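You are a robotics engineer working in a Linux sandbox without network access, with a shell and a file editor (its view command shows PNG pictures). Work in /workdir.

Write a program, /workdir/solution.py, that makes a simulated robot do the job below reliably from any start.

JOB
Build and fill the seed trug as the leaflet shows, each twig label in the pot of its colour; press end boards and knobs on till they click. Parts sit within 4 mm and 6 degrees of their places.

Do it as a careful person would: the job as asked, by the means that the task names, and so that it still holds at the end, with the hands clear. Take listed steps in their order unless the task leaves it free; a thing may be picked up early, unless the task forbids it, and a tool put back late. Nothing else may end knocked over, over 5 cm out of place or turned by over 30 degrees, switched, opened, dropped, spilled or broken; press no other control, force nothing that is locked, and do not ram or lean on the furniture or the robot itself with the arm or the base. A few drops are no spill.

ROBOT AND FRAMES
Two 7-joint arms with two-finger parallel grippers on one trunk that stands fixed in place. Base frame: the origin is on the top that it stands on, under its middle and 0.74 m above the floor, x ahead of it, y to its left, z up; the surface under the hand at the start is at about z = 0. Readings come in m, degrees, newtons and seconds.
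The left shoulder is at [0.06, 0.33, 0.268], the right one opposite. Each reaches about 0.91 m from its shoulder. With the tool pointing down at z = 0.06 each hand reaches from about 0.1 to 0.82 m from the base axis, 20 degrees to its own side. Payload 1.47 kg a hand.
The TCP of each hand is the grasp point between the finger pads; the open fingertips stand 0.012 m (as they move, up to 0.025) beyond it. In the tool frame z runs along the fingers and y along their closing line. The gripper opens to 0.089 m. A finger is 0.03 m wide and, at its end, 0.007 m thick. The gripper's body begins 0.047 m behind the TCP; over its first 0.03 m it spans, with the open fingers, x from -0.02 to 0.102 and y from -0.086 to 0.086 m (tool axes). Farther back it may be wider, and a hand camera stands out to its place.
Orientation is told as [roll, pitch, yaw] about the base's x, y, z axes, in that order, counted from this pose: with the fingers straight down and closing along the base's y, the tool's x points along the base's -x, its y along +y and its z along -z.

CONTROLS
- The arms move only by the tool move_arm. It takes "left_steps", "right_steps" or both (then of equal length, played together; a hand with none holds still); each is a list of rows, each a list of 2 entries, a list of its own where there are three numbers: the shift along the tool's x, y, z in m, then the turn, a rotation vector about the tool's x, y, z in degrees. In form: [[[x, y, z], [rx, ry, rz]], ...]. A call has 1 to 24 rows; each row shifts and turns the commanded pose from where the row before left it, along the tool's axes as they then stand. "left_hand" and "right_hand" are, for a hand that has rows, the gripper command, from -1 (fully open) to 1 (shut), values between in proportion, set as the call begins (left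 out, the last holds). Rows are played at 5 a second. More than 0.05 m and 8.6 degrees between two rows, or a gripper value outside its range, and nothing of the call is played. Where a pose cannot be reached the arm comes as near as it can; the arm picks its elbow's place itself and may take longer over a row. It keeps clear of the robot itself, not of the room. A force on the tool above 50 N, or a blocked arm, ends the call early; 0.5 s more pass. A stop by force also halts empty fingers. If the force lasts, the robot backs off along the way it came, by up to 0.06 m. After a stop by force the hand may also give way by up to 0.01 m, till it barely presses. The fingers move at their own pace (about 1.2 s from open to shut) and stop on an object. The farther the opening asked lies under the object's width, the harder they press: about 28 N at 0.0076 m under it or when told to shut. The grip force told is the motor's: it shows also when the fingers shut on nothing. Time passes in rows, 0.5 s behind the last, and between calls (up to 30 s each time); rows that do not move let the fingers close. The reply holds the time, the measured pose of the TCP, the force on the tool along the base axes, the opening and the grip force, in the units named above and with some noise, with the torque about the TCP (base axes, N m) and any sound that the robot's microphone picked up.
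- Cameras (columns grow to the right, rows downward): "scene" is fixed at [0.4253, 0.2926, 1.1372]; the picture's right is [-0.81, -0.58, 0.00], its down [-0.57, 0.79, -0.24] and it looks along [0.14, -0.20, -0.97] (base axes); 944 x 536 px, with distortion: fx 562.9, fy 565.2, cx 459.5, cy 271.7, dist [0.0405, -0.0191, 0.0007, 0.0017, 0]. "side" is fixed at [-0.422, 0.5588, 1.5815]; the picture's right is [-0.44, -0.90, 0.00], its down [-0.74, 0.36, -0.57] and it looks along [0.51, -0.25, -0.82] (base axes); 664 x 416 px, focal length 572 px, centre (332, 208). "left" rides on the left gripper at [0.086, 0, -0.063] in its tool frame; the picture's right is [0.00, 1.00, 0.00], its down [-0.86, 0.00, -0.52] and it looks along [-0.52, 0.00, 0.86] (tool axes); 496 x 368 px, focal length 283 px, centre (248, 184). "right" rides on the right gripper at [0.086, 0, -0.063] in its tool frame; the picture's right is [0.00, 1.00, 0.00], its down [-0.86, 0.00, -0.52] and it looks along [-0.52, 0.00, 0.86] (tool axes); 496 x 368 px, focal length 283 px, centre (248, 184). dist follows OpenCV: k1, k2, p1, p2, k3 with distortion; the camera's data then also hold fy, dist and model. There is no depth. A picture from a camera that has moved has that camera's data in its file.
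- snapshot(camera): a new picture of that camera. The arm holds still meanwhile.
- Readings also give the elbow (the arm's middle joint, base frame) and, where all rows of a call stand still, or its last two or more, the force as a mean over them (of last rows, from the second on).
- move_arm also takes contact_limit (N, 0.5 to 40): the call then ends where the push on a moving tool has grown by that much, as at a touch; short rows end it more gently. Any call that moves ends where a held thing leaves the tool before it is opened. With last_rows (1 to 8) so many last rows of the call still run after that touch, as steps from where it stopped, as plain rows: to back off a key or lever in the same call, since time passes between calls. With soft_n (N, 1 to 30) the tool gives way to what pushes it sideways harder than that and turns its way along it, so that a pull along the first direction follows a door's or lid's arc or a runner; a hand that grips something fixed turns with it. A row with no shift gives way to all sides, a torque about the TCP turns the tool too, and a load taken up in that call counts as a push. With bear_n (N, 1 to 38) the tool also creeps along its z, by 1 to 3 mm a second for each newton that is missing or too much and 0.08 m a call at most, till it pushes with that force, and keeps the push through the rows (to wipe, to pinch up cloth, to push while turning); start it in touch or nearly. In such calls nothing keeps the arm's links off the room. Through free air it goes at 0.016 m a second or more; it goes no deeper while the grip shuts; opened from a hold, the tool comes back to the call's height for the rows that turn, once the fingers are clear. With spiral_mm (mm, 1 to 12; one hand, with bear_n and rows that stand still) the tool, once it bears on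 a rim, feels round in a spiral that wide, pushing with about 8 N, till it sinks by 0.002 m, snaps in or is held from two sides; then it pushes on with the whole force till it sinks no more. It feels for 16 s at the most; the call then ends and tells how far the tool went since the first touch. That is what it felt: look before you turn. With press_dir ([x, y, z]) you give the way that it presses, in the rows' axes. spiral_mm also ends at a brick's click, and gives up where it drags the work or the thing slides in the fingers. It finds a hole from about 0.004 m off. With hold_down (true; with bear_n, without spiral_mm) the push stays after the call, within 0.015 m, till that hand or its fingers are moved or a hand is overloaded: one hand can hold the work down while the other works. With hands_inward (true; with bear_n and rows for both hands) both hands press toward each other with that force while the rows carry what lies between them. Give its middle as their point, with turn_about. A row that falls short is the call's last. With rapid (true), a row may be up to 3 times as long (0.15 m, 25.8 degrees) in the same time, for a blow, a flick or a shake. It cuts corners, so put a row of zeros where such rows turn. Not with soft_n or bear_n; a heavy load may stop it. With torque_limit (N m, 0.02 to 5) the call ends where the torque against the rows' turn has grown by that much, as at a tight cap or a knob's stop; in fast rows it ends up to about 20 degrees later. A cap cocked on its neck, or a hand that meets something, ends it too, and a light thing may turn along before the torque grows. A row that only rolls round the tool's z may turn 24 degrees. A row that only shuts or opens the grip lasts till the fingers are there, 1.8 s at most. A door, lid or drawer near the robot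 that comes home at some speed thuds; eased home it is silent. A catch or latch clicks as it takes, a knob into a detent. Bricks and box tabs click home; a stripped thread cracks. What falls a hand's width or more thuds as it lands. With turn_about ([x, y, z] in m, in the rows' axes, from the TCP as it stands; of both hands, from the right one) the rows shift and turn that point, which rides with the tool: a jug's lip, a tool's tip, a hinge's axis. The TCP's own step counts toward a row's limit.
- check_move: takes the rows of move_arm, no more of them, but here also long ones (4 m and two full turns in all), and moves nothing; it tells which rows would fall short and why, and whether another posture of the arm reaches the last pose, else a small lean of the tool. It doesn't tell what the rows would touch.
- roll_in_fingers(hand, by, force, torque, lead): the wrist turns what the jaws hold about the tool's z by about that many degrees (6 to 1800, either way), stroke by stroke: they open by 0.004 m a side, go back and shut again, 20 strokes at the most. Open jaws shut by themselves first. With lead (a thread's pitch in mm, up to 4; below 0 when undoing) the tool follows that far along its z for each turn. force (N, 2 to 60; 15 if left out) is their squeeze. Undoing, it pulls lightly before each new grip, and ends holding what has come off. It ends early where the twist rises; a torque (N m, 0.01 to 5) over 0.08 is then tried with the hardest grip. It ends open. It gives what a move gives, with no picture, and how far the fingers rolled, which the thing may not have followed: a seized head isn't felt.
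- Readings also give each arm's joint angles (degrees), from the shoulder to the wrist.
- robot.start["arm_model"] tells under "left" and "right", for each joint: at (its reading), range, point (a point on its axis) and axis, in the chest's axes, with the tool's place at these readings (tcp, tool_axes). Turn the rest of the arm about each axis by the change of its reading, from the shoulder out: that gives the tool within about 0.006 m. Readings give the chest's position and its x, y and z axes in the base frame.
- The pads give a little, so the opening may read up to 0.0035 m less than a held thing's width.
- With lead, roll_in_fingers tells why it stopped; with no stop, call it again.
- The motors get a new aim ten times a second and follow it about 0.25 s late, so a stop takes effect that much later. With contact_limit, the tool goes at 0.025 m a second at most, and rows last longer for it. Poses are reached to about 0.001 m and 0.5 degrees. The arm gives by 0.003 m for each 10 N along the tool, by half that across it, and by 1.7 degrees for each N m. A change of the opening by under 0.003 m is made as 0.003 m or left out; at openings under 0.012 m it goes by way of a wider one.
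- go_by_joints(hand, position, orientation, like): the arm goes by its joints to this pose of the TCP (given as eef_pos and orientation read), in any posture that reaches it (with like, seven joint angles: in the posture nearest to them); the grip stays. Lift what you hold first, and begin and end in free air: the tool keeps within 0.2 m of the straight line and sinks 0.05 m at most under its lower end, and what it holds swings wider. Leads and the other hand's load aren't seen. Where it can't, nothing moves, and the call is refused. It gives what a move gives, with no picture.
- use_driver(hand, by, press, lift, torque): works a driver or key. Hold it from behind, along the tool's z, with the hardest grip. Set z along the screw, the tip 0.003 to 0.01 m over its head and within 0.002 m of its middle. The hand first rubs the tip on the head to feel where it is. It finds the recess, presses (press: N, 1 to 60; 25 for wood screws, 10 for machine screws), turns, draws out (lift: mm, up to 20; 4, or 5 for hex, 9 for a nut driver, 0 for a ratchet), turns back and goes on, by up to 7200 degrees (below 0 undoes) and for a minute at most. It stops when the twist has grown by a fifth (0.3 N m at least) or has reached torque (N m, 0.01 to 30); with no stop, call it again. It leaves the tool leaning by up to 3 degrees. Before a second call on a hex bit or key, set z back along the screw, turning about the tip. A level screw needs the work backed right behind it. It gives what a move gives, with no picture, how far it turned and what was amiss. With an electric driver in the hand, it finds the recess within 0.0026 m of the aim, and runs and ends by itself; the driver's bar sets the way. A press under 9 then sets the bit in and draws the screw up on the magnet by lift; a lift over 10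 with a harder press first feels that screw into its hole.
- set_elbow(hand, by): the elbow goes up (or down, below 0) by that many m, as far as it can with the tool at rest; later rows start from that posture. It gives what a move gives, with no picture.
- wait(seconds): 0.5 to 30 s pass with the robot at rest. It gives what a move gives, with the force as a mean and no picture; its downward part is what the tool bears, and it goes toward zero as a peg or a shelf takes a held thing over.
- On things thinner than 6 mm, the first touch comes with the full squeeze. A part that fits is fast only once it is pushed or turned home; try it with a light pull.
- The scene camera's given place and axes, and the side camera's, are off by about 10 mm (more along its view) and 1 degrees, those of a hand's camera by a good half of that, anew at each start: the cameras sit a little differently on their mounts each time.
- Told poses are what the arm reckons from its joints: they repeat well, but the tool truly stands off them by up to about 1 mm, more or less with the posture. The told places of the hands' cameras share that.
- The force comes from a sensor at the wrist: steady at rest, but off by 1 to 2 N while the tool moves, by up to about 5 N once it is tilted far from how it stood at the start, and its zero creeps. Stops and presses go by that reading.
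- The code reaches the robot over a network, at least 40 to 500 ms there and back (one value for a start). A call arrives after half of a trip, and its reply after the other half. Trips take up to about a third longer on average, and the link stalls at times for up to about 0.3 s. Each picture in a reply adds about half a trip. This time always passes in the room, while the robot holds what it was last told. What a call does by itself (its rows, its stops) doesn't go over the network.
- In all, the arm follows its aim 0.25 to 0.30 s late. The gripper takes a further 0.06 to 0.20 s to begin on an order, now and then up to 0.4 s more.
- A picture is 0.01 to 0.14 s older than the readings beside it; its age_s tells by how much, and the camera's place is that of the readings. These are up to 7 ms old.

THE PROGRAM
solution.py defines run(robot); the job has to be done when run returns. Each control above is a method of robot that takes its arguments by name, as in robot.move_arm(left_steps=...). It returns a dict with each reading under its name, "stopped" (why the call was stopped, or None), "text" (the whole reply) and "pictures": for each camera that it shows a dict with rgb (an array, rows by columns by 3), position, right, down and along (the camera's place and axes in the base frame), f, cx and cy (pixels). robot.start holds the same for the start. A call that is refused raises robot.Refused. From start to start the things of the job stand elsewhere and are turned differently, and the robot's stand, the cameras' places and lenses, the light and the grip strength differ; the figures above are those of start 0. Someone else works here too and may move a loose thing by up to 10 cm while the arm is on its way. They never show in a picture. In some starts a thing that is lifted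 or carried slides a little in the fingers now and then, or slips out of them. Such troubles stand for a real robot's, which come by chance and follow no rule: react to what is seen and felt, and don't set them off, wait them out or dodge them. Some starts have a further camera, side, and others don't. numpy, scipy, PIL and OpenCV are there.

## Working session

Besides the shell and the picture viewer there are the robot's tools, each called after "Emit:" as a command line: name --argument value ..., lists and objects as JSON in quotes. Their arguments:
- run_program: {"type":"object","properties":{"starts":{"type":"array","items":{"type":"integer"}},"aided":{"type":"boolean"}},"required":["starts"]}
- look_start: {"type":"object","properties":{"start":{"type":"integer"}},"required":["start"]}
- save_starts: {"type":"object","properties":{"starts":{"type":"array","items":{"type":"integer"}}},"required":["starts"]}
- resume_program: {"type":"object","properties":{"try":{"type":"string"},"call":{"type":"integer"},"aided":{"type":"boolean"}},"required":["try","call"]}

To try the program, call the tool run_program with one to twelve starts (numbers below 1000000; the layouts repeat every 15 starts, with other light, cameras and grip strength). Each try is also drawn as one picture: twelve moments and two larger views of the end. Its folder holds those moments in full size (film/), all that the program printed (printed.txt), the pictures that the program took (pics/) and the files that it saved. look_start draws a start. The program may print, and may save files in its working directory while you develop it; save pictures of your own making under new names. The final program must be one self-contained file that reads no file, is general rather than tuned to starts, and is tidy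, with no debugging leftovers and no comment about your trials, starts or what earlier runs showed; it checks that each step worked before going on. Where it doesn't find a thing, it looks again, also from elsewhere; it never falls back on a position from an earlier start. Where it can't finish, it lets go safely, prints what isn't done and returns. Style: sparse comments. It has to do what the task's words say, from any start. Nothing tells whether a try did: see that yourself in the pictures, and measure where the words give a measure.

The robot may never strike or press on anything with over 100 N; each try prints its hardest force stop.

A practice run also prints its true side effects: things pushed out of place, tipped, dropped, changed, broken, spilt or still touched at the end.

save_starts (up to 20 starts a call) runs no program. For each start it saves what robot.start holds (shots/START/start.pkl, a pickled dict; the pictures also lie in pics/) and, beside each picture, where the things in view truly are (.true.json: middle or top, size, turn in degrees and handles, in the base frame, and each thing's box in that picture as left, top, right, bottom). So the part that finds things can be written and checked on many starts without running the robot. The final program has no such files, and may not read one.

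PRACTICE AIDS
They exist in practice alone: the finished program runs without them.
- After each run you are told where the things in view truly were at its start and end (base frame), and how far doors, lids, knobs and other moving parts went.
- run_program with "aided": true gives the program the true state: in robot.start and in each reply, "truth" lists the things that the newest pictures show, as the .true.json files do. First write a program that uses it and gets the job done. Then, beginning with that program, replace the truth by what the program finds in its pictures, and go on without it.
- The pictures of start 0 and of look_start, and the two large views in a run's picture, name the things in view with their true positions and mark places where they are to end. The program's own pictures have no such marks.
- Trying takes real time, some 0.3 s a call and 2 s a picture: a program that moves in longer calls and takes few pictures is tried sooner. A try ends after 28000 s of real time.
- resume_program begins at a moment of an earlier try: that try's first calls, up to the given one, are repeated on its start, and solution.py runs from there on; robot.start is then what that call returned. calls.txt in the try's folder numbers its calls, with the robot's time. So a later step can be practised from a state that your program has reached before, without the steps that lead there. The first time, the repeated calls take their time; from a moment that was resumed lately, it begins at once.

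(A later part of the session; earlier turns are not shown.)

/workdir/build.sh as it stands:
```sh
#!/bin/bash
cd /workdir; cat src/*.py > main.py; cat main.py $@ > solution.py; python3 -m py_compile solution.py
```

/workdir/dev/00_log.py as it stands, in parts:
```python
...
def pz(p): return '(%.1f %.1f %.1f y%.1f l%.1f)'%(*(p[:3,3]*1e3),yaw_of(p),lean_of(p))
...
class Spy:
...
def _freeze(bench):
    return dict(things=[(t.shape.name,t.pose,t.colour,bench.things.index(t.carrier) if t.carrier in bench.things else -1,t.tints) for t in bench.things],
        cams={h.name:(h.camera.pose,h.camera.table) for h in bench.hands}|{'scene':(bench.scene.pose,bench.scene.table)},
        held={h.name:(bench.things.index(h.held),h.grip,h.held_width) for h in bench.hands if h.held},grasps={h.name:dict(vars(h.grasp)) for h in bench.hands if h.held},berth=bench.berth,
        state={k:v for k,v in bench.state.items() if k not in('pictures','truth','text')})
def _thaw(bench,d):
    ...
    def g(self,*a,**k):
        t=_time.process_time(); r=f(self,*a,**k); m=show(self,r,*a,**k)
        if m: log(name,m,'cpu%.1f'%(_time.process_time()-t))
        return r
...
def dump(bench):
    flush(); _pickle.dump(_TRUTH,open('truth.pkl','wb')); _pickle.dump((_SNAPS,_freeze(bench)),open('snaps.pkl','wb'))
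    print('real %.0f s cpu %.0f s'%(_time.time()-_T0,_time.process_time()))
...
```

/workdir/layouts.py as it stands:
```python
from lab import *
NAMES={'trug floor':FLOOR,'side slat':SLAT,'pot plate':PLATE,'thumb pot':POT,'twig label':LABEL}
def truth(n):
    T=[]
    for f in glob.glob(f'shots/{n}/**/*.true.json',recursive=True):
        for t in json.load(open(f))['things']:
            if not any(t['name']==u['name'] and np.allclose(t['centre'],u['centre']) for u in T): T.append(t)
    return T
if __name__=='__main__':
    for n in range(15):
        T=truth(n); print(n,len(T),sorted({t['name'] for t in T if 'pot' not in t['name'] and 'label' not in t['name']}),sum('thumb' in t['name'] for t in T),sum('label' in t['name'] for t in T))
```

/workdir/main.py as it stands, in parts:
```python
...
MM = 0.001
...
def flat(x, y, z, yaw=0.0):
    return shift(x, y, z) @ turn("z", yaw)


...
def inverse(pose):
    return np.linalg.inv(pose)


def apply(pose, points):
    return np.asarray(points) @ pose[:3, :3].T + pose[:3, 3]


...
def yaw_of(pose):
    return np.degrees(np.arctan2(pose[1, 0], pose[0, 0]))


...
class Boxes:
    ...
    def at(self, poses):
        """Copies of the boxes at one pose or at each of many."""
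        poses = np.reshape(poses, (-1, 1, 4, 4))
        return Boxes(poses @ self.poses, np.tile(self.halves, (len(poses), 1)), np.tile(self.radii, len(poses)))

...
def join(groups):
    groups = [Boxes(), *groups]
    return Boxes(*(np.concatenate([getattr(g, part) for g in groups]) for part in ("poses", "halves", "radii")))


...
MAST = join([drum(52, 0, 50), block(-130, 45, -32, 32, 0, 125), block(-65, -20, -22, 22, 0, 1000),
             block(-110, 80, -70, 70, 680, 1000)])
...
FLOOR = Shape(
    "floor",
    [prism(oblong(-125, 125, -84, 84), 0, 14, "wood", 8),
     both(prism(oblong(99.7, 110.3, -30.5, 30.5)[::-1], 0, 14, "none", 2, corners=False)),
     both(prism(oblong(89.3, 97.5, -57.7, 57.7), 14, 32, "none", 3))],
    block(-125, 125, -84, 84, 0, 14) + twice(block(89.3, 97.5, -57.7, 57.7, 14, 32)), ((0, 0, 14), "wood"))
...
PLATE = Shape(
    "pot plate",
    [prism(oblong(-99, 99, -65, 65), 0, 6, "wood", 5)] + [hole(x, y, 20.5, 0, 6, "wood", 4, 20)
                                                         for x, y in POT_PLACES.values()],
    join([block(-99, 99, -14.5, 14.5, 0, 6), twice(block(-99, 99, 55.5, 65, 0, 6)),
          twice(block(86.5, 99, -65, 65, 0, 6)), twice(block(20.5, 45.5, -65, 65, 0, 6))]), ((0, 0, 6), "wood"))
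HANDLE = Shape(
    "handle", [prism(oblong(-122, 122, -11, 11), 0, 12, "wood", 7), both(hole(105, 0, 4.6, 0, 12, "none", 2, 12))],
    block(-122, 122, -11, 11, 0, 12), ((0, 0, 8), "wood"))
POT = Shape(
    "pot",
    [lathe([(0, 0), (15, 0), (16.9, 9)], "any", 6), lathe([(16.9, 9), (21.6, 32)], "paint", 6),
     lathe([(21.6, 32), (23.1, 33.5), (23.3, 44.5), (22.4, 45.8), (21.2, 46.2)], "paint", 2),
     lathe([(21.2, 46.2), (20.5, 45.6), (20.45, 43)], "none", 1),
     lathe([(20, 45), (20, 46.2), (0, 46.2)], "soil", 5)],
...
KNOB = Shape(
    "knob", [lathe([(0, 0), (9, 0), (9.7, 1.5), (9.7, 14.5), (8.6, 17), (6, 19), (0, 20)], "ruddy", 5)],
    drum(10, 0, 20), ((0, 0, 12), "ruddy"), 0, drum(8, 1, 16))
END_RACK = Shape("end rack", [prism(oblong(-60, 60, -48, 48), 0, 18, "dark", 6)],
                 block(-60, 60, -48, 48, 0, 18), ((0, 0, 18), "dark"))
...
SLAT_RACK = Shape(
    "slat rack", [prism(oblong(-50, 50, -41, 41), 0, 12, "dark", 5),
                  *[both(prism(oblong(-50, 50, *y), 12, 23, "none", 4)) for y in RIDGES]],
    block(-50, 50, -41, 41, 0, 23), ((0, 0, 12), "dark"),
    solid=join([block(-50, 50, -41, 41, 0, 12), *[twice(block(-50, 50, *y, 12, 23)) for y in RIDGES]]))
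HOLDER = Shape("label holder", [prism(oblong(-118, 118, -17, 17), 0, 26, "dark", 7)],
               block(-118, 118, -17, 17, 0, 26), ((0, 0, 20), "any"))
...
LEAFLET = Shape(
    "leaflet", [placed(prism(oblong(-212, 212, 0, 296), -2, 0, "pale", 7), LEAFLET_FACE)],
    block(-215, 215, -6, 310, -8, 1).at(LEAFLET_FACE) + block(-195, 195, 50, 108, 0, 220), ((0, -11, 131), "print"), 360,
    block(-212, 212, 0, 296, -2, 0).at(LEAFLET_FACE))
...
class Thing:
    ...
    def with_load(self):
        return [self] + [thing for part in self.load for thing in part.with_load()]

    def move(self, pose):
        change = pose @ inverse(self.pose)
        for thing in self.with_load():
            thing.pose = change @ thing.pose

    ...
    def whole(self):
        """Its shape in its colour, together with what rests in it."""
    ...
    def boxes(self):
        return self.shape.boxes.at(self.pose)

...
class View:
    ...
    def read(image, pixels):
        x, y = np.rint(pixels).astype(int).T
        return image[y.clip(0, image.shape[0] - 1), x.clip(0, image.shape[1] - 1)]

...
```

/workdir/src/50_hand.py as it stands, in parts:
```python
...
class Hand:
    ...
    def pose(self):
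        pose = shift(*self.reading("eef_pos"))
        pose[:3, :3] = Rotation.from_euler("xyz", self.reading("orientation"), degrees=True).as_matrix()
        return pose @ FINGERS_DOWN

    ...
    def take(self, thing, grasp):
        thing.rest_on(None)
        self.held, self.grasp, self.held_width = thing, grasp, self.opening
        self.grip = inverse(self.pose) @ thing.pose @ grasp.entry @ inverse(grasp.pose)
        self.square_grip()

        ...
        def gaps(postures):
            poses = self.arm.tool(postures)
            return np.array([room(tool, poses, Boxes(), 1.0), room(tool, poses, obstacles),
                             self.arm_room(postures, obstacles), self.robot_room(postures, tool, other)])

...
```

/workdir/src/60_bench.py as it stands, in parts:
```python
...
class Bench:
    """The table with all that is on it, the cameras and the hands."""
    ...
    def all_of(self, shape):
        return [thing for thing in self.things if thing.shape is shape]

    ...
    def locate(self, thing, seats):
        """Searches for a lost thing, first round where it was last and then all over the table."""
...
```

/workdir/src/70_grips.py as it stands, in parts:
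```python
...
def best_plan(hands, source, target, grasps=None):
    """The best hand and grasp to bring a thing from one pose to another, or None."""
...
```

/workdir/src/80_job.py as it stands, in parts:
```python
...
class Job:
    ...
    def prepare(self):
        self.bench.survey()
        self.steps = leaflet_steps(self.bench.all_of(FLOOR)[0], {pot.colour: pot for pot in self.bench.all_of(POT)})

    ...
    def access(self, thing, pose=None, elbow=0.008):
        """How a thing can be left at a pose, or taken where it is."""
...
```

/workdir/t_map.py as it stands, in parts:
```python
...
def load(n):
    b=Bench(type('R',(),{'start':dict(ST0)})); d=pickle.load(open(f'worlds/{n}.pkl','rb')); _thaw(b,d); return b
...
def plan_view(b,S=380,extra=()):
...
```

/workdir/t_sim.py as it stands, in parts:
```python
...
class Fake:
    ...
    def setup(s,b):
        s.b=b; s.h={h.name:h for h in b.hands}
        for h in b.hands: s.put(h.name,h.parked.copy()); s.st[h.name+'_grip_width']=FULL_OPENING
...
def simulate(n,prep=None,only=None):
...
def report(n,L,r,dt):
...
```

```bash
cd /workdir && for s in 76 85 88 90; do echo == $s; grep -nE "HELD (knob|handle|pot plate)|plan_for (knob|handle|pot plate)|spot|FITS (knob|handle|pot plate)" runs/038_start$s/log.txt | cut -d: -f2- | tr -s ' ' | cut -c1-150 > /tmp/x$s; done; grep knob /tmp/x76; echo; grep handle /tmp/x85; echo; grep knob /tmp/x88; echo; grep plate /tmp/x90
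```

```text
== 76
== 85
== 88
== 90
529 plan_for knob right tilt 0 cost 1.7 (616.3 -118.6 -0.0 y-4.4 l0.0) cpu12.7
539 HELD knob slide [-0.6 -0.1 -1.0 | 0.0 0.0 0.0] sup [[0.61, 18.0]]
544 HELD knob slide [1.9 0.4 0.7 | -0.0 -6.0 0.0] sup [[0.9, 10.0], [1.0, 17.0]] carrier [-0.0 0.2 -0.0 | -0.1 -0.0 0.0] [[0.78, 734.0], [0.83, 503.0]
548 HELD knob slide [1.7 0.1 -1.1 | -0.0 -6.0 0.0] sup [[0.59, 17.0], [1.0, 17.0]] carrier [0.1 -0.2 -0.0 | -0.0 -0.0 -0.0] [[0.77, 583.0], [0.84, 510
551 HELD knob slide [2.0 -0.0 -0.7 | 0.0 -6.0 -0.0] sup [[0.83, 18.0], [0.94, 17.0]] carrier [0.2 -0.0 -0.0 | -0.0 -0.0 -0.0] [[0.79, 580.0], [0.83, 4
558 FITS knob True [0.2 0.3 0.1 | 0.6 1.8 0.0]
558 plan_for knob left tilt 20 cost 4.2 (177.3 -237.9 -0.0 y1.7 l0.0) cpu7.8
573 HELD knob slide [-1.2 -0.2 1.2 | 0.0 0.2 0.0] sup [[0.52, 21.0]]
583 HELD knob slide [0.4 0.2 -1.5 | -0.0 0.2 0.0] sup [[1.0, 17.0], [0.57, 21.0]] carrier [-0.5 -0.4 -0.1 | -0.0 0.0 -0.0] [[0.87, 487.0], [0.75, 204.
586 HELD knob slide [1.5 0.1 -1.2 | -0.0 0.3 0.0] sup [[0.95, 19.0], [0.64, 22.0]] carrier [-0.0 0.0 -0.1 | -0.0 0.0 -0.1] [[0.87, 434.0], [0.78, 181.
593 FITS knob True [0.2 -0.3 -0.2 | -0.5 0.1 0.0]
598 FITS knob True [0.6 -0.1 -0.3 | 0.1 -0.3 -0.0]
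598 FITS knob True [0.4 -0.7 -0.3 | -0.8 0.0 0.0]

536 plan_for handle right tilt 10 cost 9.2 (821.6 -243.7 -0.2 y96.6 l0.0) cpu2.6
546 HELD handle slide [-0.5 0.3 8.4 | -0.0 7.8 0.3] sup [[0.6, 42.0]]
558 HELD handle slide [0.3 -0.4 1.9 | 0.0 -0.5 -0.0] sup [[0.5, 72.0], [0.19, 31.0]] carrier [-0.0 -0.3 -0.1 | 0.0 0.0 0.0] [[0.78, 602.0], [0.76, 462
561 HELD handle slide [0.8 0.6 1.9 | -0.1 -0.6 0.1] sup [[0.54, 74.0], [0.33, 33.0]] carrier [-0.1 0.4 -0.1 | 0.1 -0.0 0.0] [[0.74, 603.0], [0.79, 412
564 HELD handle slide [0.9 0.7 1.8 | -0.1 -0.6 0.2] sup [[0.51, 75.0], [0.39, 33.0]] carrier [-0.1 0.0 -0.0 | 0.1 0.0 -0.0] [[0.73, 603.0], [0.86, 409
573 FITS handle True [-0.8 0.1 -0.3 | 0.3 0.0 0.4]
652 FITS handle True [-0.2 0.6 -0.1 | -0.2 -0.0 0.2]

581 plan_for knob left tilt 10 cost 3.5 (480.6 -155.7 0.1 y-1.9 l0.0) cpu24.3
588 plan_for knob left tilt 10 cost 3.4 (467.3 -128.2 0.2 y0.3 l0.0) cpu24.6
590 plan_for knob left tilt 10 cost 3.4 (385.1 -154.8 0.1 y3.0 l0.0) cpu22.9
599 HELD knob slide [0.9 0.1 -1.0 | -0.0 0.0 -0.0] sup [[0.78, 18.0]]
608 HELD knob slide [-0.3 0.3 -0.3 | -0.0 0.0 0.0] sup [[0.83, 18.0], [0.72, 18.0]] carrier [0.2 -0.8 -0.2 | -0.0 -0.0 -0.1] [[0.81, 455.0], [0.78, 54
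611 HELD knob slide [-1.0 0.2 -0.4 | -0.0 0.0 0.0] sup [[0.89, 18.0], [0.72, 18.0]] carrier [0.0 -0.3 -0.2 | -0.0 -0.0 0.0] [[0.81, 455.0], [0.79, 483
620 FITS knob True [-0.6 0.0 0.5 | -1.5 1.7 -0.0]
627 plan_for knob left tilt 0 cost 1.7 (449.2 -90.1 0.2 y0.2 l0.0) cpu3.4
642 HELD knob slide [0.1 0.4 0.9 | -0.0 -0.2 -0.0] sup [[0.79, 19.0]]
650 HELD knob slide [-0.2 0.2 1.1 | -0.0 -0.2 -0.0] sup [[1.0, 17.0], [0.5, 20.0]] carrier [-0.0 0.5 -0.1 | 0.0 -0.0 -0.0] [[0.84, 624.0], [0.84, 260.
653 HELD knob slide [-0.6 0.4 1.7 | -0.0 -0.2 -0.0] sup [[1.0, 17.0], [0.58, 19.0]] carrier [0.0 0.0 -0.1 | -0.0 0.0 0.0] [[0.81, 538.0], [0.83, 278.0
660 FITS knob True [-0.4 0.4 -0.2 | -0.0 1.4 0.0]
668 FITS knob True [-0.3 -0.3 -0.2 | -0.1 0.1 0.0]
668 FITS knob True [0.6 -0.4 -0.8 | -0.0 -0.4 0.0]

154 plan_for pot plate right tilt 15 cost 1.5 (771.3 -34.9 8.9 y176.8 l0.0) cpu0.1
166 HELD pot plate slide [-0.1 -0.0 0.8 | -0.0 -0.2 0.2] sup [[1.0, 104.0]]
172 HELD pot plate slide [-0.1 0.7 0.6 | 0.3 -0.1 0.3] sup [[0.75, 110.0], [0.97, 104.0]] carrier [-0.2 -0.5 0.0 | 0.0 -0.0 0.0] [[0.81, 199.0], [0.89
175 HELD pot plate slide [-0.1 0.6 0.5 | 0.3 -0.2 0.2] sup [[0.75, 130.0], [0.98, 104.0]] carrier [-0.0 -0.1 0.1 | -0.0 -0.0 0.0] [[0.83, 199.0], [0.8
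179 HELD pot plate slide [2.4 0.7 -0.9 | 0.5 -6.9 -0.0] sup [[0.88, 162.0], [0.94, 104.0]] carrier [0.3 -0.3 0.1 | 0.0 -0.0 0.1] [[0.92, 127.0], [0.38
187 HELD pot plate slide [2.2 0.2 -0.7 | 0.4 -6.9 0.0] sup [[0.89, 180.0], [0.97, 104.0]]
190 HELD pot plate slide [2.6 0.1 -0.3 | 0.4 -7.0 0.0] sup [[0.95, 177.0], [0.99, 104.0]]
206 spot pot plate n2 0.90 (349.6 218.9 0.0 y-0.2 l0.0) None cpu6.6
209 spot pot plate n3 0.92 (349.6 219.4 0.1 y-0.2 l0.1) None cpu8.1
209 plan_for pot plate right tilt 10 cost 3.4 (349.6 219.4 0.1 y179.8 l0.1) cpu0.3
222 HELD pot plate slide [-0.3 0.2 0.4 | -0.2 -0.0 0.3] sup [[0.97, 107.0]]
227 HELD pot plate slide [-0.2 0.5 -0.0 | 0.1 0.1 0.0] sup [[0.6, 121.0], [0.96, 107.0]] carrier [0.0 0.4 -0.0 | -0.0 -0.0 -0.1] [[0.84, 193.0], [0.84
230 HELD pot plate slide [-0.8 0.3 0.3 | -0.1 -0.1 0.3] sup [[0.81, 154.0], [0.9, 106.0]] carrier [-0.2 0.1 0.0 | -0.0 0.0 -0.0] [[0.83, 193.0], [0.87
234 HELD pot plate slide [-0.3 0.3 -0.7 | -0.2 0.0 0.1] sup [[0.91, 175.0], [0.97, 106.0]] carrier [0.3 -0.6 -0.0 | 0.0 -0.0 0.1] [[0.92, 119.0], [0.0
240 FITS pot plate True [0.6 1.1 -0.4 | -0.1 0.0 -0.2]
680 FITS pot plate True [0.4 1.0 -0.4 | -0.2 -0.1 -0.0]
```

```bash
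cd /workdir && ./build.sh && cat sims.sh && nproc && time ./sims.sh t_sim.py 0 1 2 3 4 5 6 7 8 9 10 11 12 13 14 2>&1 | tail -40
```

```text
#!/bin/bash
cd /workdir; export OMP_NUM_THREADS=1; printf '%s\n' ${@:2} | xargs -P2 -n1 python3 $1 2>&1 | sort -n
2
Still running in the background as job /tmp/bash_jobs.1000/aeaabfec77af (pid 14447).
```

```bash
cat /tmp/bash_jobs.1000/aeaabfec77af/stdout | cut -c1-200; cd /workdir; cat t_sim.py
```

```text
#!/bin/bash
cd /workdir; export OMP_NUM_THREADS=1; printf '%s\n' ${@:2} | xargs -P2 -n1 python3 $1 2>&1 | sort -n
2
0: 387 calls 672s robot, 96s cpu | 
1: 382 calls 667s robot, 83s cpu | 
2: 423 calls 734s robot, 108s cpu | knob right t60 c12.8; green pot left t50 c3.8 VIA (550.0 190.0 
3: 373 calls 666s robot, 85s cpu | 
4: 368 calls 642s robot, 67s cpu | 
5: 361 calls 650s robot, 78s cpu | green pot left t30 c14.2
6: 380 calls 672s robot, 74s cpu | 
7: 384 calls 690s robot, 82s cpu | blue pot right t40 c5.6
8: 406 calls 706s robot, 113s cpu | pot plate left t20 c8.9 VIA (565.0 300.0 
9: 378 calls 659s robot, 80s cpu | 
10: 408 calls 730s robot, 99s cpu | pot plate left t10 c5.5 VIA (795.0 210.0 ; handle right t10 c9.6
11: 379 calls 668s robot, 84s cpu | knob left t20 c6.2; EXPLORE 3 CPU0.1
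12: 414 calls 714s robot, 115s cpu | handle right t0 c13.2; SAY HANDLE: THE HANDLE CANNOT BE PUT IN AS IT IS HELD
13: 405 calls 713s robot, 118s cpu | pot plate left t20 c6.8
14: 383 calls 680s robot, 91s cpu | white pot right t50 c9.2
"""kinematic simulation of the job on a surveyed world (no pictures, no contact)"""
import lab
from t_map import *
G=vars(lab); _thaw=lab._thaw
class Fake:
    class Refused(Exception): pass
    def __init__(s):
        s.st={k:v for k,v in ST0.items() if k!='pictures'}; s.start=s.st; s.q={}; s.w={}; s.P={}; s.t=0; s.worst=[]; s.n=0
    def setup(s,b):
        s.b=b; s.h={h.name:h for h in b.hands}
        for h in b.hands: s.put(h.name,h.parked.copy()); s.st[h.name+'_grip_width']=FULL_OPENING
    def put(s,n,q,P=None):
        P=s.h[n].arm.tool(q)[0] if P is None else P; s.P[n]=P; R=P@inverse(FINGERS_DOWN)
        s.st.update({n+'_joint angles':list(q),n+'_eef_pos':P[:3,3].tolist(),n+'_orientation':Rotation.from_matrix(R[:3,:3]).as_euler('xyz',degrees=True).tolist(),'stopped':None,'text':''})
    def go_by_joints(s,hand,like,**k):
        s.t+=.85+abs(np.subtract(like,s.st[hand+'_joint angles'])).max()/52; s.n+=1; s.put(hand,np.array(like)); return s.st
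    def move_arm(s,**k):
        n='left' if 'left_steps' in k else 'right'; P=s.P[n]; h=s.h[n]; s.n+=1
        for a,r in k[n+'_steps']:
            assert np.linalg.norm(a)<.05 and np.linalg.norm(r)<8.6
            P=P@twist([*a,*np.radians(r)]); s.t+=.2
        q,f=h.arm.solve(P,np.array(s.st[n+'_joint angles']))
        if not f[0]: log('IKFAIL',pz(P),q.round())
        s.put(n,q[0],P)
        if n+'_hand' in k:
            w=(1-k[n+'_hand'])/2*FULL_OPENING; s.st[n+'_grip_width']=max(w,s.closing if w==0 else 0)
        if k.get('bear_n',0)>20: s.st['text']='snap'
        return s.st
class FV:
    def __init__(s,b): s.b=b
    def bare_table(s):
        spots=grid(*TABLE,0.005); ok=(abs(spots[:,1])<.39)&(spots[:,0]<.98); ok&=~(s.b.taken()+s.b.body()).hide(np.array([.42,.29,1.14]),spots+[0,0,.001])
        ok=np.pad(ok.reshape(len(np.unique(spots[:,1])),-1).astype(np.uint8),1); return spots,.005*cv2.distanceTransform(ok,cv2.DIST_L2,5)[1:-1,1:-1].ravel()
def simulate(n,prep=None,only=None):
    r=Fake(); j=Job(r); b=j.bench; _thaw(b,pickle.load(open(f'worlds/{n}.pkl','rb'))); r.setup(b); b.survey=lambda:None; j.prepare()
    b.picture=lambda h=None:FV(b); j.confirm=j.sight_held=j.check=lambda *a:None
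    pk=j.pick
    def pick(p): r.closing=p.grasp.width; pk(p)
    j.pick=pick; G['_LOG'].clear(); t0=time.time()
    try:
        if prep: prep(j)
        else: j.fetch_early()
        for st in j.steps if only is None else only(j): j.mount(st,j.parts_for(st))
        for h in b.hands: h.park()
    except Trouble as e: log('SAY END',e)
    return j,r,list(G['_LOG']),time.time()-t0
G['flush']=lambda:None; G['print']=lambda *a:log('SAY',*a)
def report(n,L,r,dt):
    o=[]
    for l in L:
        w=l.split()
        if w[1]=='plan_for' and 'NONE' not in l:
            m=l.split(' tilt ')[1].split()
            if float(m[2])>5 or 'VIA' in l: o.append(l[13:].split(' (')[0].replace('tilt ','t').replace('cost ','c')+(' VIA'+l.split('VIA')[1][:14] if 'VIA' in l else ''))
        elif 'SAY' in l or 'explore' in l or 'NOWATCH' in l or 'IKFAIL' in l: o.append(l[4:].upper())
    o=[k if n==1 else f'{k} x{n}' for k,n in __import__('collections').Counter(o).items()]
    sys.stdout.write(f'{n}: {r.n} calls {r.t:.0f}s robot, {dt:.0f}s cpu | '+'; '.join(o)[:420]+'\n'); sys.stdout.flush()
if __name__=='__main__':
    for n in map(int,sys.argv[1:]):
        j,r,L,dt=simulate(n); report(n,L,r,dt)
```

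```bash
cd /workdir && cat t_map.py | head -30; python3 - <<'E'
from t_map import *
import lab
for n in range(15):
    b=Bench.__new__(Bench)
    from t_sim import Fake
    r=Fake(); j=Job(r); b=j.bench; lab._thaw(b,pickle.load(open(f'worlds/{n}.pkl','rb')))
    o=[]
    for sh in (FLOOR,LEAFLET,END_RACK,SLAT_RACK,HOLDER,PLATE,HANDLE,KNOB):
        for t in b.all_of(sh):
            o.append('%s %d,%d,%d'%(sh.name[:3],t.pose[0,3]*1e3,t.pose[1,3]*1e3,yaw_of(t.pose)))
    print(n,' | '.join(o))
E
```

```text
from lab import *
from layouts import truth
def load(n):
    b=Bench(type('R',(),{'start':dict(ST0)})); d=pickle.load(open(f'worlds/{n}.pkl','rb')); _thaw(b,d); return b
COL={'red':(255,0,0),'yellow':(230,200,0),'blue':(0,0,255),'purple':(160,0,200),'white':(200,200,200),'green':(0,160,0)}
def plan_view(b,S=380,extra=()):
    W,H=int(.96*S),int(1.15*S); im=np.full((H,W,3),255,np.uint8)
    P=lambda p:np.stack([(.48-p[...,1])*S,(1.02-p[...,0])*S],-1).astype(np.int32)
    def dr(bx,c):
        for k in bx.corners(): cv2.polylines(im,[cv2.convexHull(P(k))],True,c,1)
    dr(MAST+b.hands[0].arm.column+b.hands[1].arm.column,(120,120,120))
    for t in b.things: dr(t.boxes(),COL.get(t.colour,{KNOB:(255,0,100),END:(0,100,60),LEAFLET:(180,180,180),FLOOR:(0,0,0)}.get(t.shape,(160,100,30))))
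    for bx,c in extra: dr(bx,c)
    return im
if __name__=='__main__':
    ims=[]
    for n in range(15):
        b=load(n); im=plan_view(b,330); cv2.putText(im,str(n),(4,16),0,.6,(0,0,0),2); ims.append(im)
        fl=[t for t in truth(n) if t['name']=='trug floor']; L=b.all_of(LEAFLET)[0]
        print(n,fl and fl[0]['yaw'],pz(b.all_of(FLOOR)[0].pose),pz(L.pose))
    cv2.imwrite('v/a.png',np.vstack([np.hstack(ims[i:i+5]) for i in (0,5,10)])[...,::-1])
0 flo 509,20,0 | lea 491,-302,179 | end 519,-134,5 | sla 186,-71,173 | lab 187,37,172 | pot 772,-34,-3 | han 778,-157,0 | kno 350,-66,-2 | kno 144,-211,0
1 flo 496,37,174 | lea 491,-301,-179 | end 464,-138,0 | sla 189,-144,171 | lab 226,-37,-179 | pot 754,-21,179 | han 850,-172,177 | kno 177,-237,-2 | kno 617,-117,0
2 flo 486,24,-178 | lea 475,-307,179 | end 504,-136,-1 | sla 195,-64,176 | lab 217,44,168 | pot 744,-41,0 | han 833,-156,173 | kno 160,-157,2 | kno 218,-319,-3
3 flo 455,103,-87 | lea 490,-302,-179 | end 487,-109,170 | sla 190,-63,0 | lab 175,65,-179 | pot 736,12,14 | han 854,-226,0 | kno 257,-168,2 | kno 202,-194,0
4 flo 474,31,-178 | lea 504,-299,-178 | end 522,-121,3 | sla 203,-99,12 | lab 202,39,166 | pot 743,-72,167 | han 748,65,2 | kno 389,-129,-2 | kno 237,-210,0
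5 flo 425,-17,-2 | lea 395,310,1 | end 410,139,0 | sla 718,87,171 | lab 721,-42,5 | pot 164,23,6 | han 150,144,5 | kno 750,223,4 | kno 673,175,0
6 flo 487,124,-172 | lea 508,-300,-179 | end 513,-140,-177 | sla 219,-74,178 | lab 193,31,2 | pot 768,-28,9 | han 761,-156,176 | kno 121,-149,0 | kno 529,-21,-5
7 flo 444,221,-27 | lea 491,-303,-179 | end 491,-127,171 | sla 204,-75,-179 | lab 249,6,0 | pot 778,-7,19 | han 761,-164,172 | kno 324,-156,0 | kno 427,-31,-4
8 flo 589,24,179 | lea 588,-302,-179 | end 587,-131,-178 | sla 257,-70,7 | lab 274,34,178 | pot 856,-7,153 | han 823,-150,175 | kno 412,-76,-7 | kno 380,-150,-3
9 flo 491,13,177 | lea 487,-301,-179 | end 477,-143,178 | sla 191,-57,0 | lab 210,20,0 | pot 750,-20,3 | han 839,-248,169 | kno 226,-143,4 | kno 115,-141,0
10 flo 486,111,-73 | lea 492,-302,-179 | end 500,-144,178 | sla 186,-144,2 | lab 204,-22,174 | pot 802,-14,170 | han 823,-242,97 | kno 339,-93,4 | kno 539,-62,-3
11 flo 433,-115,-105 | lea 412,294,0 | end 394,117,11 | sla 680,119,162 | lab 711,-27,11 | pot 193,24,4 | han 94,164,2 | kno 660,305,1 | kno 533,177,1
12 flo 477,19,-177 | lea 487,-309,-179 | end 473,-153,0 | sla 203,-75,171 | lab 205,28,174 | pot 789,-4,164 | han 861,-228,47 | kno 210,-235,2 | kno 330,-153,-1
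13 flo 601,10,178 | lea 587,-302,179 | end 595,-147,178 | sla 303,-69,9 | lab 264,38,179 | pot 863,21,169 | han 863,-132,166 | kno 385,-154,0 | kno 480,-155,1
14 flo 490,180,116 | lea 490,-302,179 | end 516,-119,4 | sla 209,-68,2 | lab 174,53,177 | pot 745,-15,-1 | han 742,-135,175 | kno 178,-145,1 | kno 579,-25,-1
```

```bash
cd /workdir && cat > t_rand.py <<'E'
"""kinematic simulation on random layouts mixed from the known ones"""
from t_sim import *
W=[load(n) for n in range(15)]
def lf(b): return b.all_of(LEAFLET)[0].pose
def gap(b,t,placed):
    fixed=join([MAST,*[h.arm.column for h in b.hands]])
    bx=t.whole().boxes.at(t.pose)
    return bx.gaps(join([u.whole().boxes.at(u.pose) for u in placed if u is not t]),0.2).min(), bx.gaps(fixed,0.2).min(), min(np.linalg.norm((t.pose[:3,3]-h.arm.shoulder)[:2]) for h in b.hands)
def tops(b): return [t for t in b.things if not t.carrier]
LIM={}
for b in W:
    for t in tops(b): LIM.setdefault(t.shape,[]).append(gap(b,t,tops(b)))
LIM={s:(np.min(v,0)[0],np.min(v,0)[1],np.max(v,0)[2]) for s,v in LIM.items()}
def shuffle(b,seed):
    R=np.random.default_rng(seed); L=lf(b); placed=b.all_of(LEAFLET)
    order=[t for s in (END_RACK,SLAT_RACK,HOLDER,PLATE,FLOOR,HANDLE,POT,KNOB) for t in b.all_of(s)]
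    for t in order:
        for k in range(3000):
            w=W[R.integers(15)]; us=w.all_of(t.shape); u=us[R.integers(len(us))]
            P=L@inverse(lf(w))@u.pose; sd=.03 if t.shape in (POT,KNOB) else .012
            P=flat(*(P[:2,3]+R.normal(size=2)*sd),t.pose[2,3],yaw_of(P)+R.normal()*(12 if t.shape in (FLOOR,HANDLE) else 4))
            t.move(P); g=gap(b,t,placed); m=LIM[t.shape]
            if g[0]>=m[0] and g[1]>=m[1] and g[2]<=m[2] and abs(P[1,3])<.33 and P[0,3]>0: break
        else: return False
        placed=placed+[t]
    return True
def make(seed):
    for k in range(20):
        n=[0,5,8,11,13,3,12,7,2,10][seed%10]; b=load(n)
        if shuffle(b,seed*100+k): pickle.dump(lab._freeze(b),open(f'worlds/{seed}.pkl','wb')); return b
if __name__=='__main__':
    if sys.argv[1]=='lim':
        for s,v in LIM.items(): sys.stdout.write('%s %s\n'%(s.name,np.round(np.array(v)*1e3)))
        ims=[plan_view(make(100+k),330) for k in range(15)]
        cv2.imwrite('v/a.png',np.vstack([np.hstack(ims[i:i+5]) for i in (0,5,10)])[...,::-1])
    else:
        n=int(sys.argv[1]); make(n); j,r,L,dt=simulate(n); report(n,L,r,dt)
E
time python3 t_rand.py lim
```

```text
floor [ 17. 196. 629.]
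leaflet [ 12.  51. 529.]
pot plate [ 24.  13. 860.]
end rack [ 12. 200. 566.]
slat rack [ 18.  16. 701.]
handle [ 18.  68. 828.]
label holder [ 19.  11. 722.]
pot [ 21.  18. 879.]
knob [ 13.  58. 699.]
real	0m3.416s
user	0m3.459s
sys	0m0.092s
```

View /workdir/v/a.png

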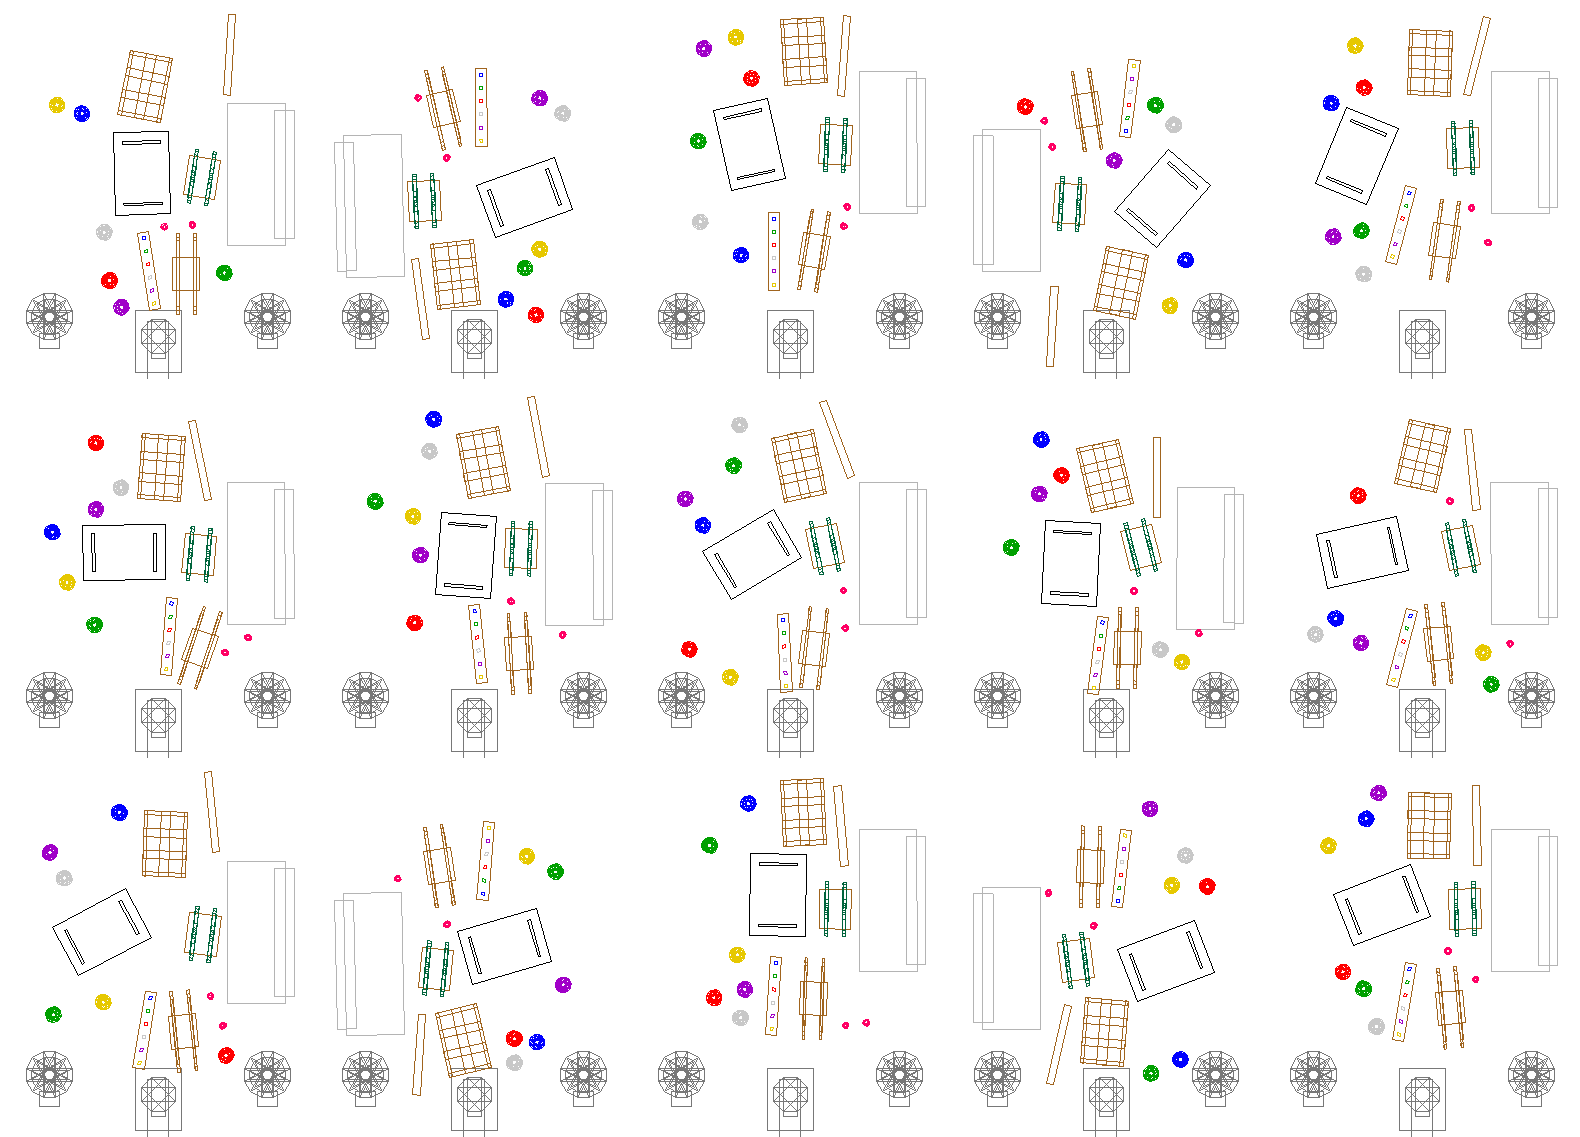

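```bash
cd /workdir && python3 - <<'E'
s=open('t_sim.py').read()
s=s.replace("    pk=j.pick\n","    def locate(t,seats): b.lost.remove(t); b.things+=t.with_load()\n    b.locate=locate\n    pk=j.pick\n")
open('t_sim.py','w').write(s)
E
./sims.sh t_rand.py $(seq 100 129) > /tmp/rand1.txt 2>&1; cut -c1-330 /tmp/rand1.txt
```

```text
Still running in the background as job /tmp/bash_jobs.1000/69e473e362ed (pid 14601).
```

```bash
cut -c1-380 /tmp/rand1.txt
```

```text
100: 374 calls 656s robot, 80s cpu | 
101: 372 calls 661s robot, 79s cpu | 
102: 404 calls 711s robot, 80s cpu | pot plate right t30 c9.6 VIA (220.0 -265.0; IKFAIL (220.0 -193.6 27.0 Y-90.0 L150.0) [[ 53.  -3.   2. 160. -22.  50. 163.]] x2; pot plate left t10 c5.1; POST_WATCHER NOWATCH CPU0.3
103: 360 calls 648s robot, 83s cpu | 
104: 401 calls 720s robot, 94s cpu | pot plate right t20 c6.8 VIA (145.0 -45.0 ; EXPLORE NONE CPU12.2
105: 405 calls 722s robot, 83s cpu | knob left t50 c5.9
106: 396 calls 702s robot, 84s cpu | blue pot left t40 c5.7; knob left t50 c9.6
107: 381 calls 676s robot, 91s cpu | IKFAIL (466.6 96.9 68.8 Y176.9 L150.0) [[  24.   33.    1.   97.   10.   78. -163.]] x2
108: 330 calls 589s robot, 96s cpu | SAY KNOB: NO WAY TO TAKE THE KNOB x4; SAY END GAVE UP ON THE KNOB
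109: 420 calls 740s robot, 114s cpu | 
110: 394 calls 712s robot, 88s cpu | 
111: 384 calls 679s robot, 83s cpu | 
112: 415 calls 742s robot, 112s cpu | pot plate right t20 c6.5 VIA (555.0 270.0 ; blue pot left t40 c5.2
113: 372 calls 669s robot, 93s cpu | blue pot left t30 c5.9
114: 430 calls 772s robot, 108s cpu | pot plate left t20 c6.4 VIA (225.0 -265.0; pot plate left t10 c5.1; purple pot left t50 c3.8 VIA (545.0 315.0 
115: 384 calls 658s robot, 92s cpu | 
116: 390 calls 683s robot, 87s cpu | 
117: 391 calls 690s robot, 96s cpu | handle right t10 c6.7
118: 339 calls 600s robot, 103s cpu | SAY KNOB: NO WAY TO TAKE THE KNOB x4; SAY END GAVE UP ON THE KNOB
119: 329 calls 574s robot, 105s cpu | SAY KNOB: NO WAY TO TAKE THE KNOB x4; SAY END GAVE UP ON THE KNOB
120: 385 calls 697s robot, 106s cpu | 
121: 392 calls 697s robot, 96s cpu | 
122: 403 calls 717s robot, 103s cpu | pot plate left t30 c8.4 VIA (750.0 280.0 
123: 356 calls 633s robot, 123s cpu | EXPLORE 7 CPU0.6; EXPLORE 17 CPU3.6; SAY KNOB: NO WAY TO TAKE THE KNOB x4; SAY END GAVE UP ON THE KNOB
124: 443 calls 786s robot, 126s cpu | pot plate right t30 c6.8 VIA (565.0 15.0 0; blue pot left t40 c2.7 VIA (515.0 40.0 0; green pot left t50 c5.6 VIA (500.0 15.0 0
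125: 390 calls 699s robot, 90s cpu | 
126: 374 calls 656s robot, 123s cpu | knob right t10 c5.8; EXPLORE 12 CPU6.4; EXPLORE 10 CPU9.7
127: 358 calls 620s robot, 77s cpu | 
128: 399 calls 704s robot, 103s cpu | EXPLORE 16 CPU0.5
129: 359 calls 649s robot, 96s cpu | 
```

```bash
cd /workdir && python3 - <<'E'
from t_map import *
ims=[]
for n in (108,118,119,123,106,105,2,11):
    b=load(n); im=plan_view(b,380); cv2.putText(im,str(n),(4,16),0,.6,(0,0,0),2); ims.append(im)
    L=b.all_of(LEAFLET)[0].pose
    print(n,[(pz(k.pose),(apply(inverse(L),k.pose[:3,3])*1e3).round()[:2]) for k in b.all_of(KNOB)])
cv2.imwrite('v/a.png',np.vstack([np.hstack(ims[i:i+4]) for i in (0,4)])[...,::-1])
E
grep -n "LEAFLET" src/30_shapes.py
```

```text
108 [('(377.2 -83.8 -0.0 y-0.3 l0.0)', array([ 100., -224.])), ('(249.6 -279.7 0.0 y1.2 l0.0)', array([226., -27.]))]
118 [('(267.1 -317.8 -0.0 y-2.9 l0.0)', array([209.,  11.])), ('(275.1 -158.2 0.0 y-0.8 l0.0)', array([ 201., -149.]))]
119 [('(256.5 -263.3 -0.0 y176.1 l0.0)', array([235., -39.])), ('(140.4 -170.6 -0.0 y-175.1 l0.0)', array([ 351., -132.]))]
123 [('(647.8 304.4 -0.0 y175.0 l0.0)', array([235.,  10.])), ('(734.4 220.3 -0.0 y2.5 l0.0)', array([321., -74.]))]
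106 [('(346.7 -110.9 0.0 y-9.4 l0.0)', array([ 140., -199.])), ('(243.9 -268.0 0.2 y173.0 l0.0)', array([243., -42.]))]
105 [('(191.5 -201.8 0.0 y-4.2 l0.0)', array([ 299., -101.])), ('(236.5 -271.9 0.0 y-4.9 l0.0)', array([254., -31.]))]
2 [('(160.2 -157.9 -0.0 y2.1 l0.0)', array([ 316., -149.])), ('(218.2 -319.6 0.0 y-3.7 l0.0)', array([258.,  13.]))]
11 [('(660.4 306.0 -0.0 y1.4 l0.0)', array([247.,  12.])), ('(533.7 177.1 -0.0 y1.1 l0.0)', array([ 121., -117.]))]
177:LEAFLET_FACE = shift(0, -0.09, 0.006) @ turn("x", 58)
178:LEAFLET = Shape(
179:    "leaflet", [placed(prism(oblong(-212, 212, 0, 296), -2, 0, "pale", 7), LEAFLET_FACE)],
180:    block(-215, 215, -6, 310, -8, 1).at(LEAFLET_FACE) + block(-195, 195, 50, 108, 0, 220), ((0, -11, 131), "print"), 360,
181:    block(-212, 212, 0, 296, -2, 0).at(LEAFLET_FACE))
```

View /workdir/v/a.png

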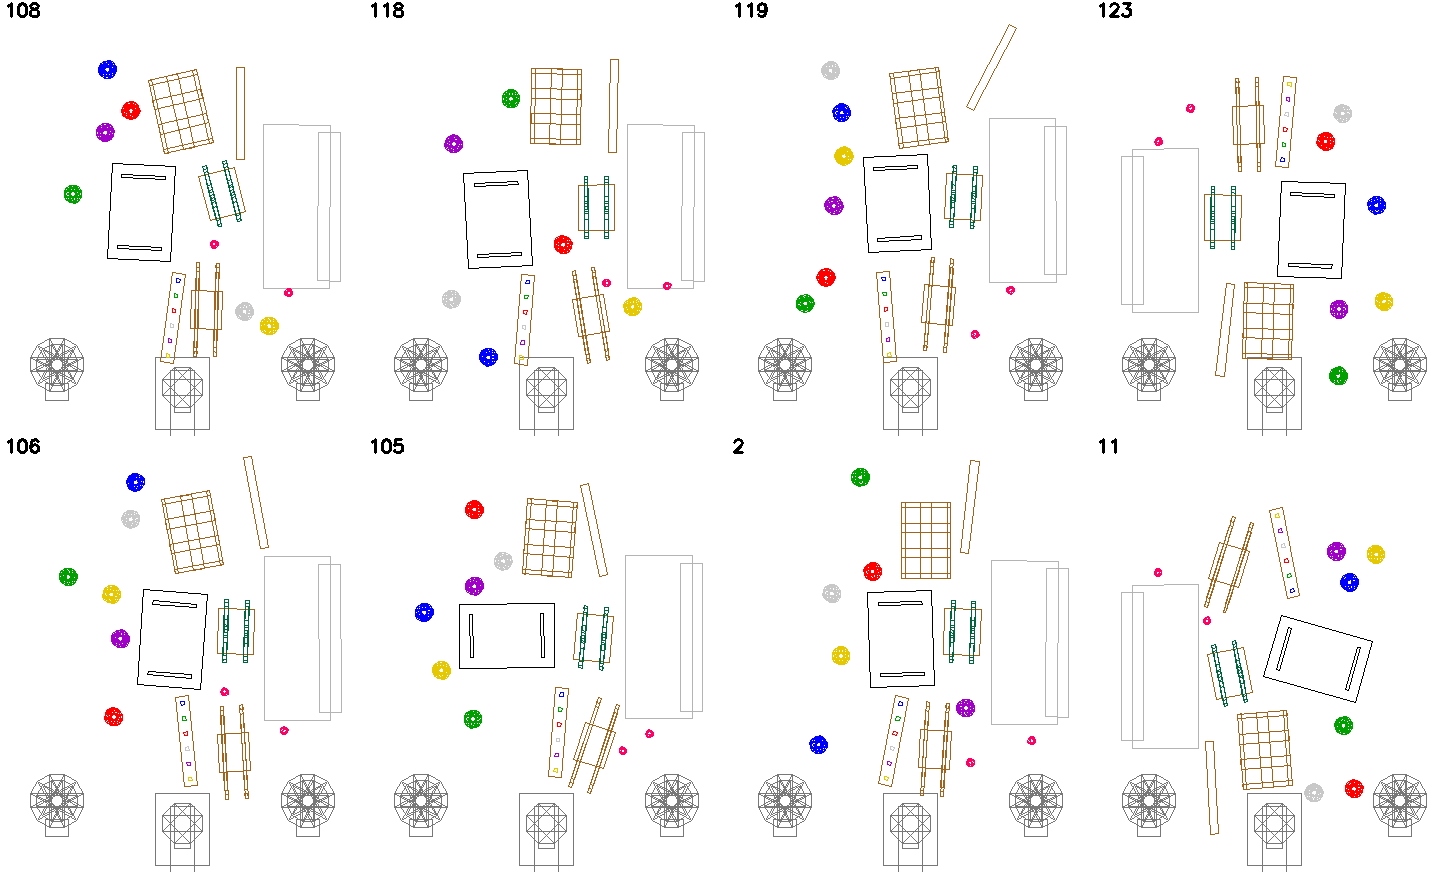

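```bash
cd /workdir && cat > t_near.py <<'E'
"""graspability beside the leaflet: t_near.py layout k|p"""
from t_sim import *
n=int(sys.argv[1]); shape={'k':KNOB,'p':POT}[sys.argv[2]]
r=Fake(); j=Job(r); b=j.bench; lab._thaw(b,pickle.load(open(f'worlds/{n}.pkl','rb'))); r.setup(b); b.survey=lambda:None; j.prepare()
L=b.all_of(LEAFLET)[0]; t=b.all_of(shape)[0]
b.things=[L,t]+b.all_of(FLOOR)+b.all_of(END_RACK)
x0=212+shape.radius*1e3+12
out=[f'layout {n} {shape.name} leaflet {pz(L.pose)} x0 {x0:.0f}']
for side in (1,-1):
  for y in (30,0,-30,-60,-90):
    row=[]
    for x in (0,8,16,24,40,60):
        t.move(flat(*apply(L.pose,[side*(x0+x)*MM,y*MM,0])[:2],0,0))
        for elbow in (0.008,0.002):
            a=j.access(t,None,elbow); p=best_plan(b.hands,a,a)
            if p: break
        row.append('  --  ' if not p else '%4.1f%s%s'%(p.take.cost+p.grasp.cost,p.hand.name[0],'*' if elbow<.005 else ' '))
    out.append(f'{side:2d} y{y:4d} '+' '.join(row))
sys.stdout.write('\n'.join(out)+'\n')
E
export OMP_NUM_THREADS=1; (python3 t_near.py 2 k; python3 t_near.py 8 k;  python3 t_near.py 2 p ) > /tmp/n1 & (python3 t_near.py 11 k; python3 t_near.py 11 p) > /tmp/n2; wait; cat /tmp/n1 /tmp/n2
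```

```text
layout 2 knob leaflet (475.8 -307.8 -0.2 y179.8 l0.2) x0 234
 1 y  30   --     --     --     --     --     --  
 1 y   0   --     --     --     --     --     --  
 1 y -30   --     --     --     --     --     --  
 1 y -60   --     --     --     --     --     --  
 1 y -90   --     --     --     --     --     --  
-1 y  30   --     --     --     --     --     --  
-1 y   0   --     --     --     --     --     --  
-1 y -30   --     --     --     --     --     --  
-1 y -60   --     --     --     --     --     --  
-1 y -90   --     --     --     --     --     --  
layout 8 knob leaflet (588.4 -302.7 -0.5 y-180.0 l0.1) x0 234
 1 y  30   --     --     --     --     --     --  
 1 y   0   --     --     --     --     --     --  
 1 y -30   --     --     --     --     --     --  
 1 y -60   --     --     --     --     --     --  
 1 y -90   --     --     --     --     --     --  
-1 y  30   --     --     --     --     --     --  
-1 y   0   --     --     --     --     --     --  
-1 y -30   --     --     --     --     --     --  
-1 y -60   --     --     --     --     --     --  
-1 y -90   --     --     --     --     --     --  
layout 2 pot leaflet (475.8 -307.8 -0.2 y179.8 l0.2) x0 247
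 1 y  30   --     --     --     --     --     --  
 1 y   0   --     --     --     --     --     --  
 1 y -30   --     --     --     --     --     --  
 1 y -60   --     --     --     --     --     --  
 1 y -90   --     --     --     --     --     --  
-1 y  30   --     --     --     --     --     --  
-1 y   0   --     --     --     --     --     --  
-1 y -30   --     --     --     --     --     --  
-1 y -60   --     --     --     --     --     --  
-1 y -90   --     --     --     --     --     --  
layout 11 knob leaflet (413.0 294.1 0.0 y-0.0 l0.2) x0 234
 1 y  30   --     --     --     --     --     --  
 1 y   0   --     --     --     --     --     --  
 1 y -30   --     --     --     --     --     --  
 1 y -60   --     --     --     --     --     --  
 1 y -90   --     --     --     --     --     --  
-1 y  30   --     --     --     --     --     --  
-1 y   0   --     --     --     --     --     --  
-1 y -30   --     --     --     --     --     --  
-1 y -60   --     --     --     --     --     --  
-1 y -90   --     --     --     --     --     --  
layout 11 pot leaflet (413.0 294.1 0.0 y-0.0 l0.2) x0 247
 1 y  30   --     --     --     --     --     --  
 1 y   0   --     --     --     --     --     --  
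 1 y -30   --     --     --     --     --     --  
 1 y -60   --     --     --     --     --     --  
 1 y -90   --     --     --     --     --     --  
-1 y  30   --     --     --     --     --     --  
-1 y   0   --     --     --     --     --     --  
-1 y -30   --     --     --     --     --     --  
-1 y -60   --     --     --     --     --     --  
-1 y -90   --     --     --     --     --     --  
```

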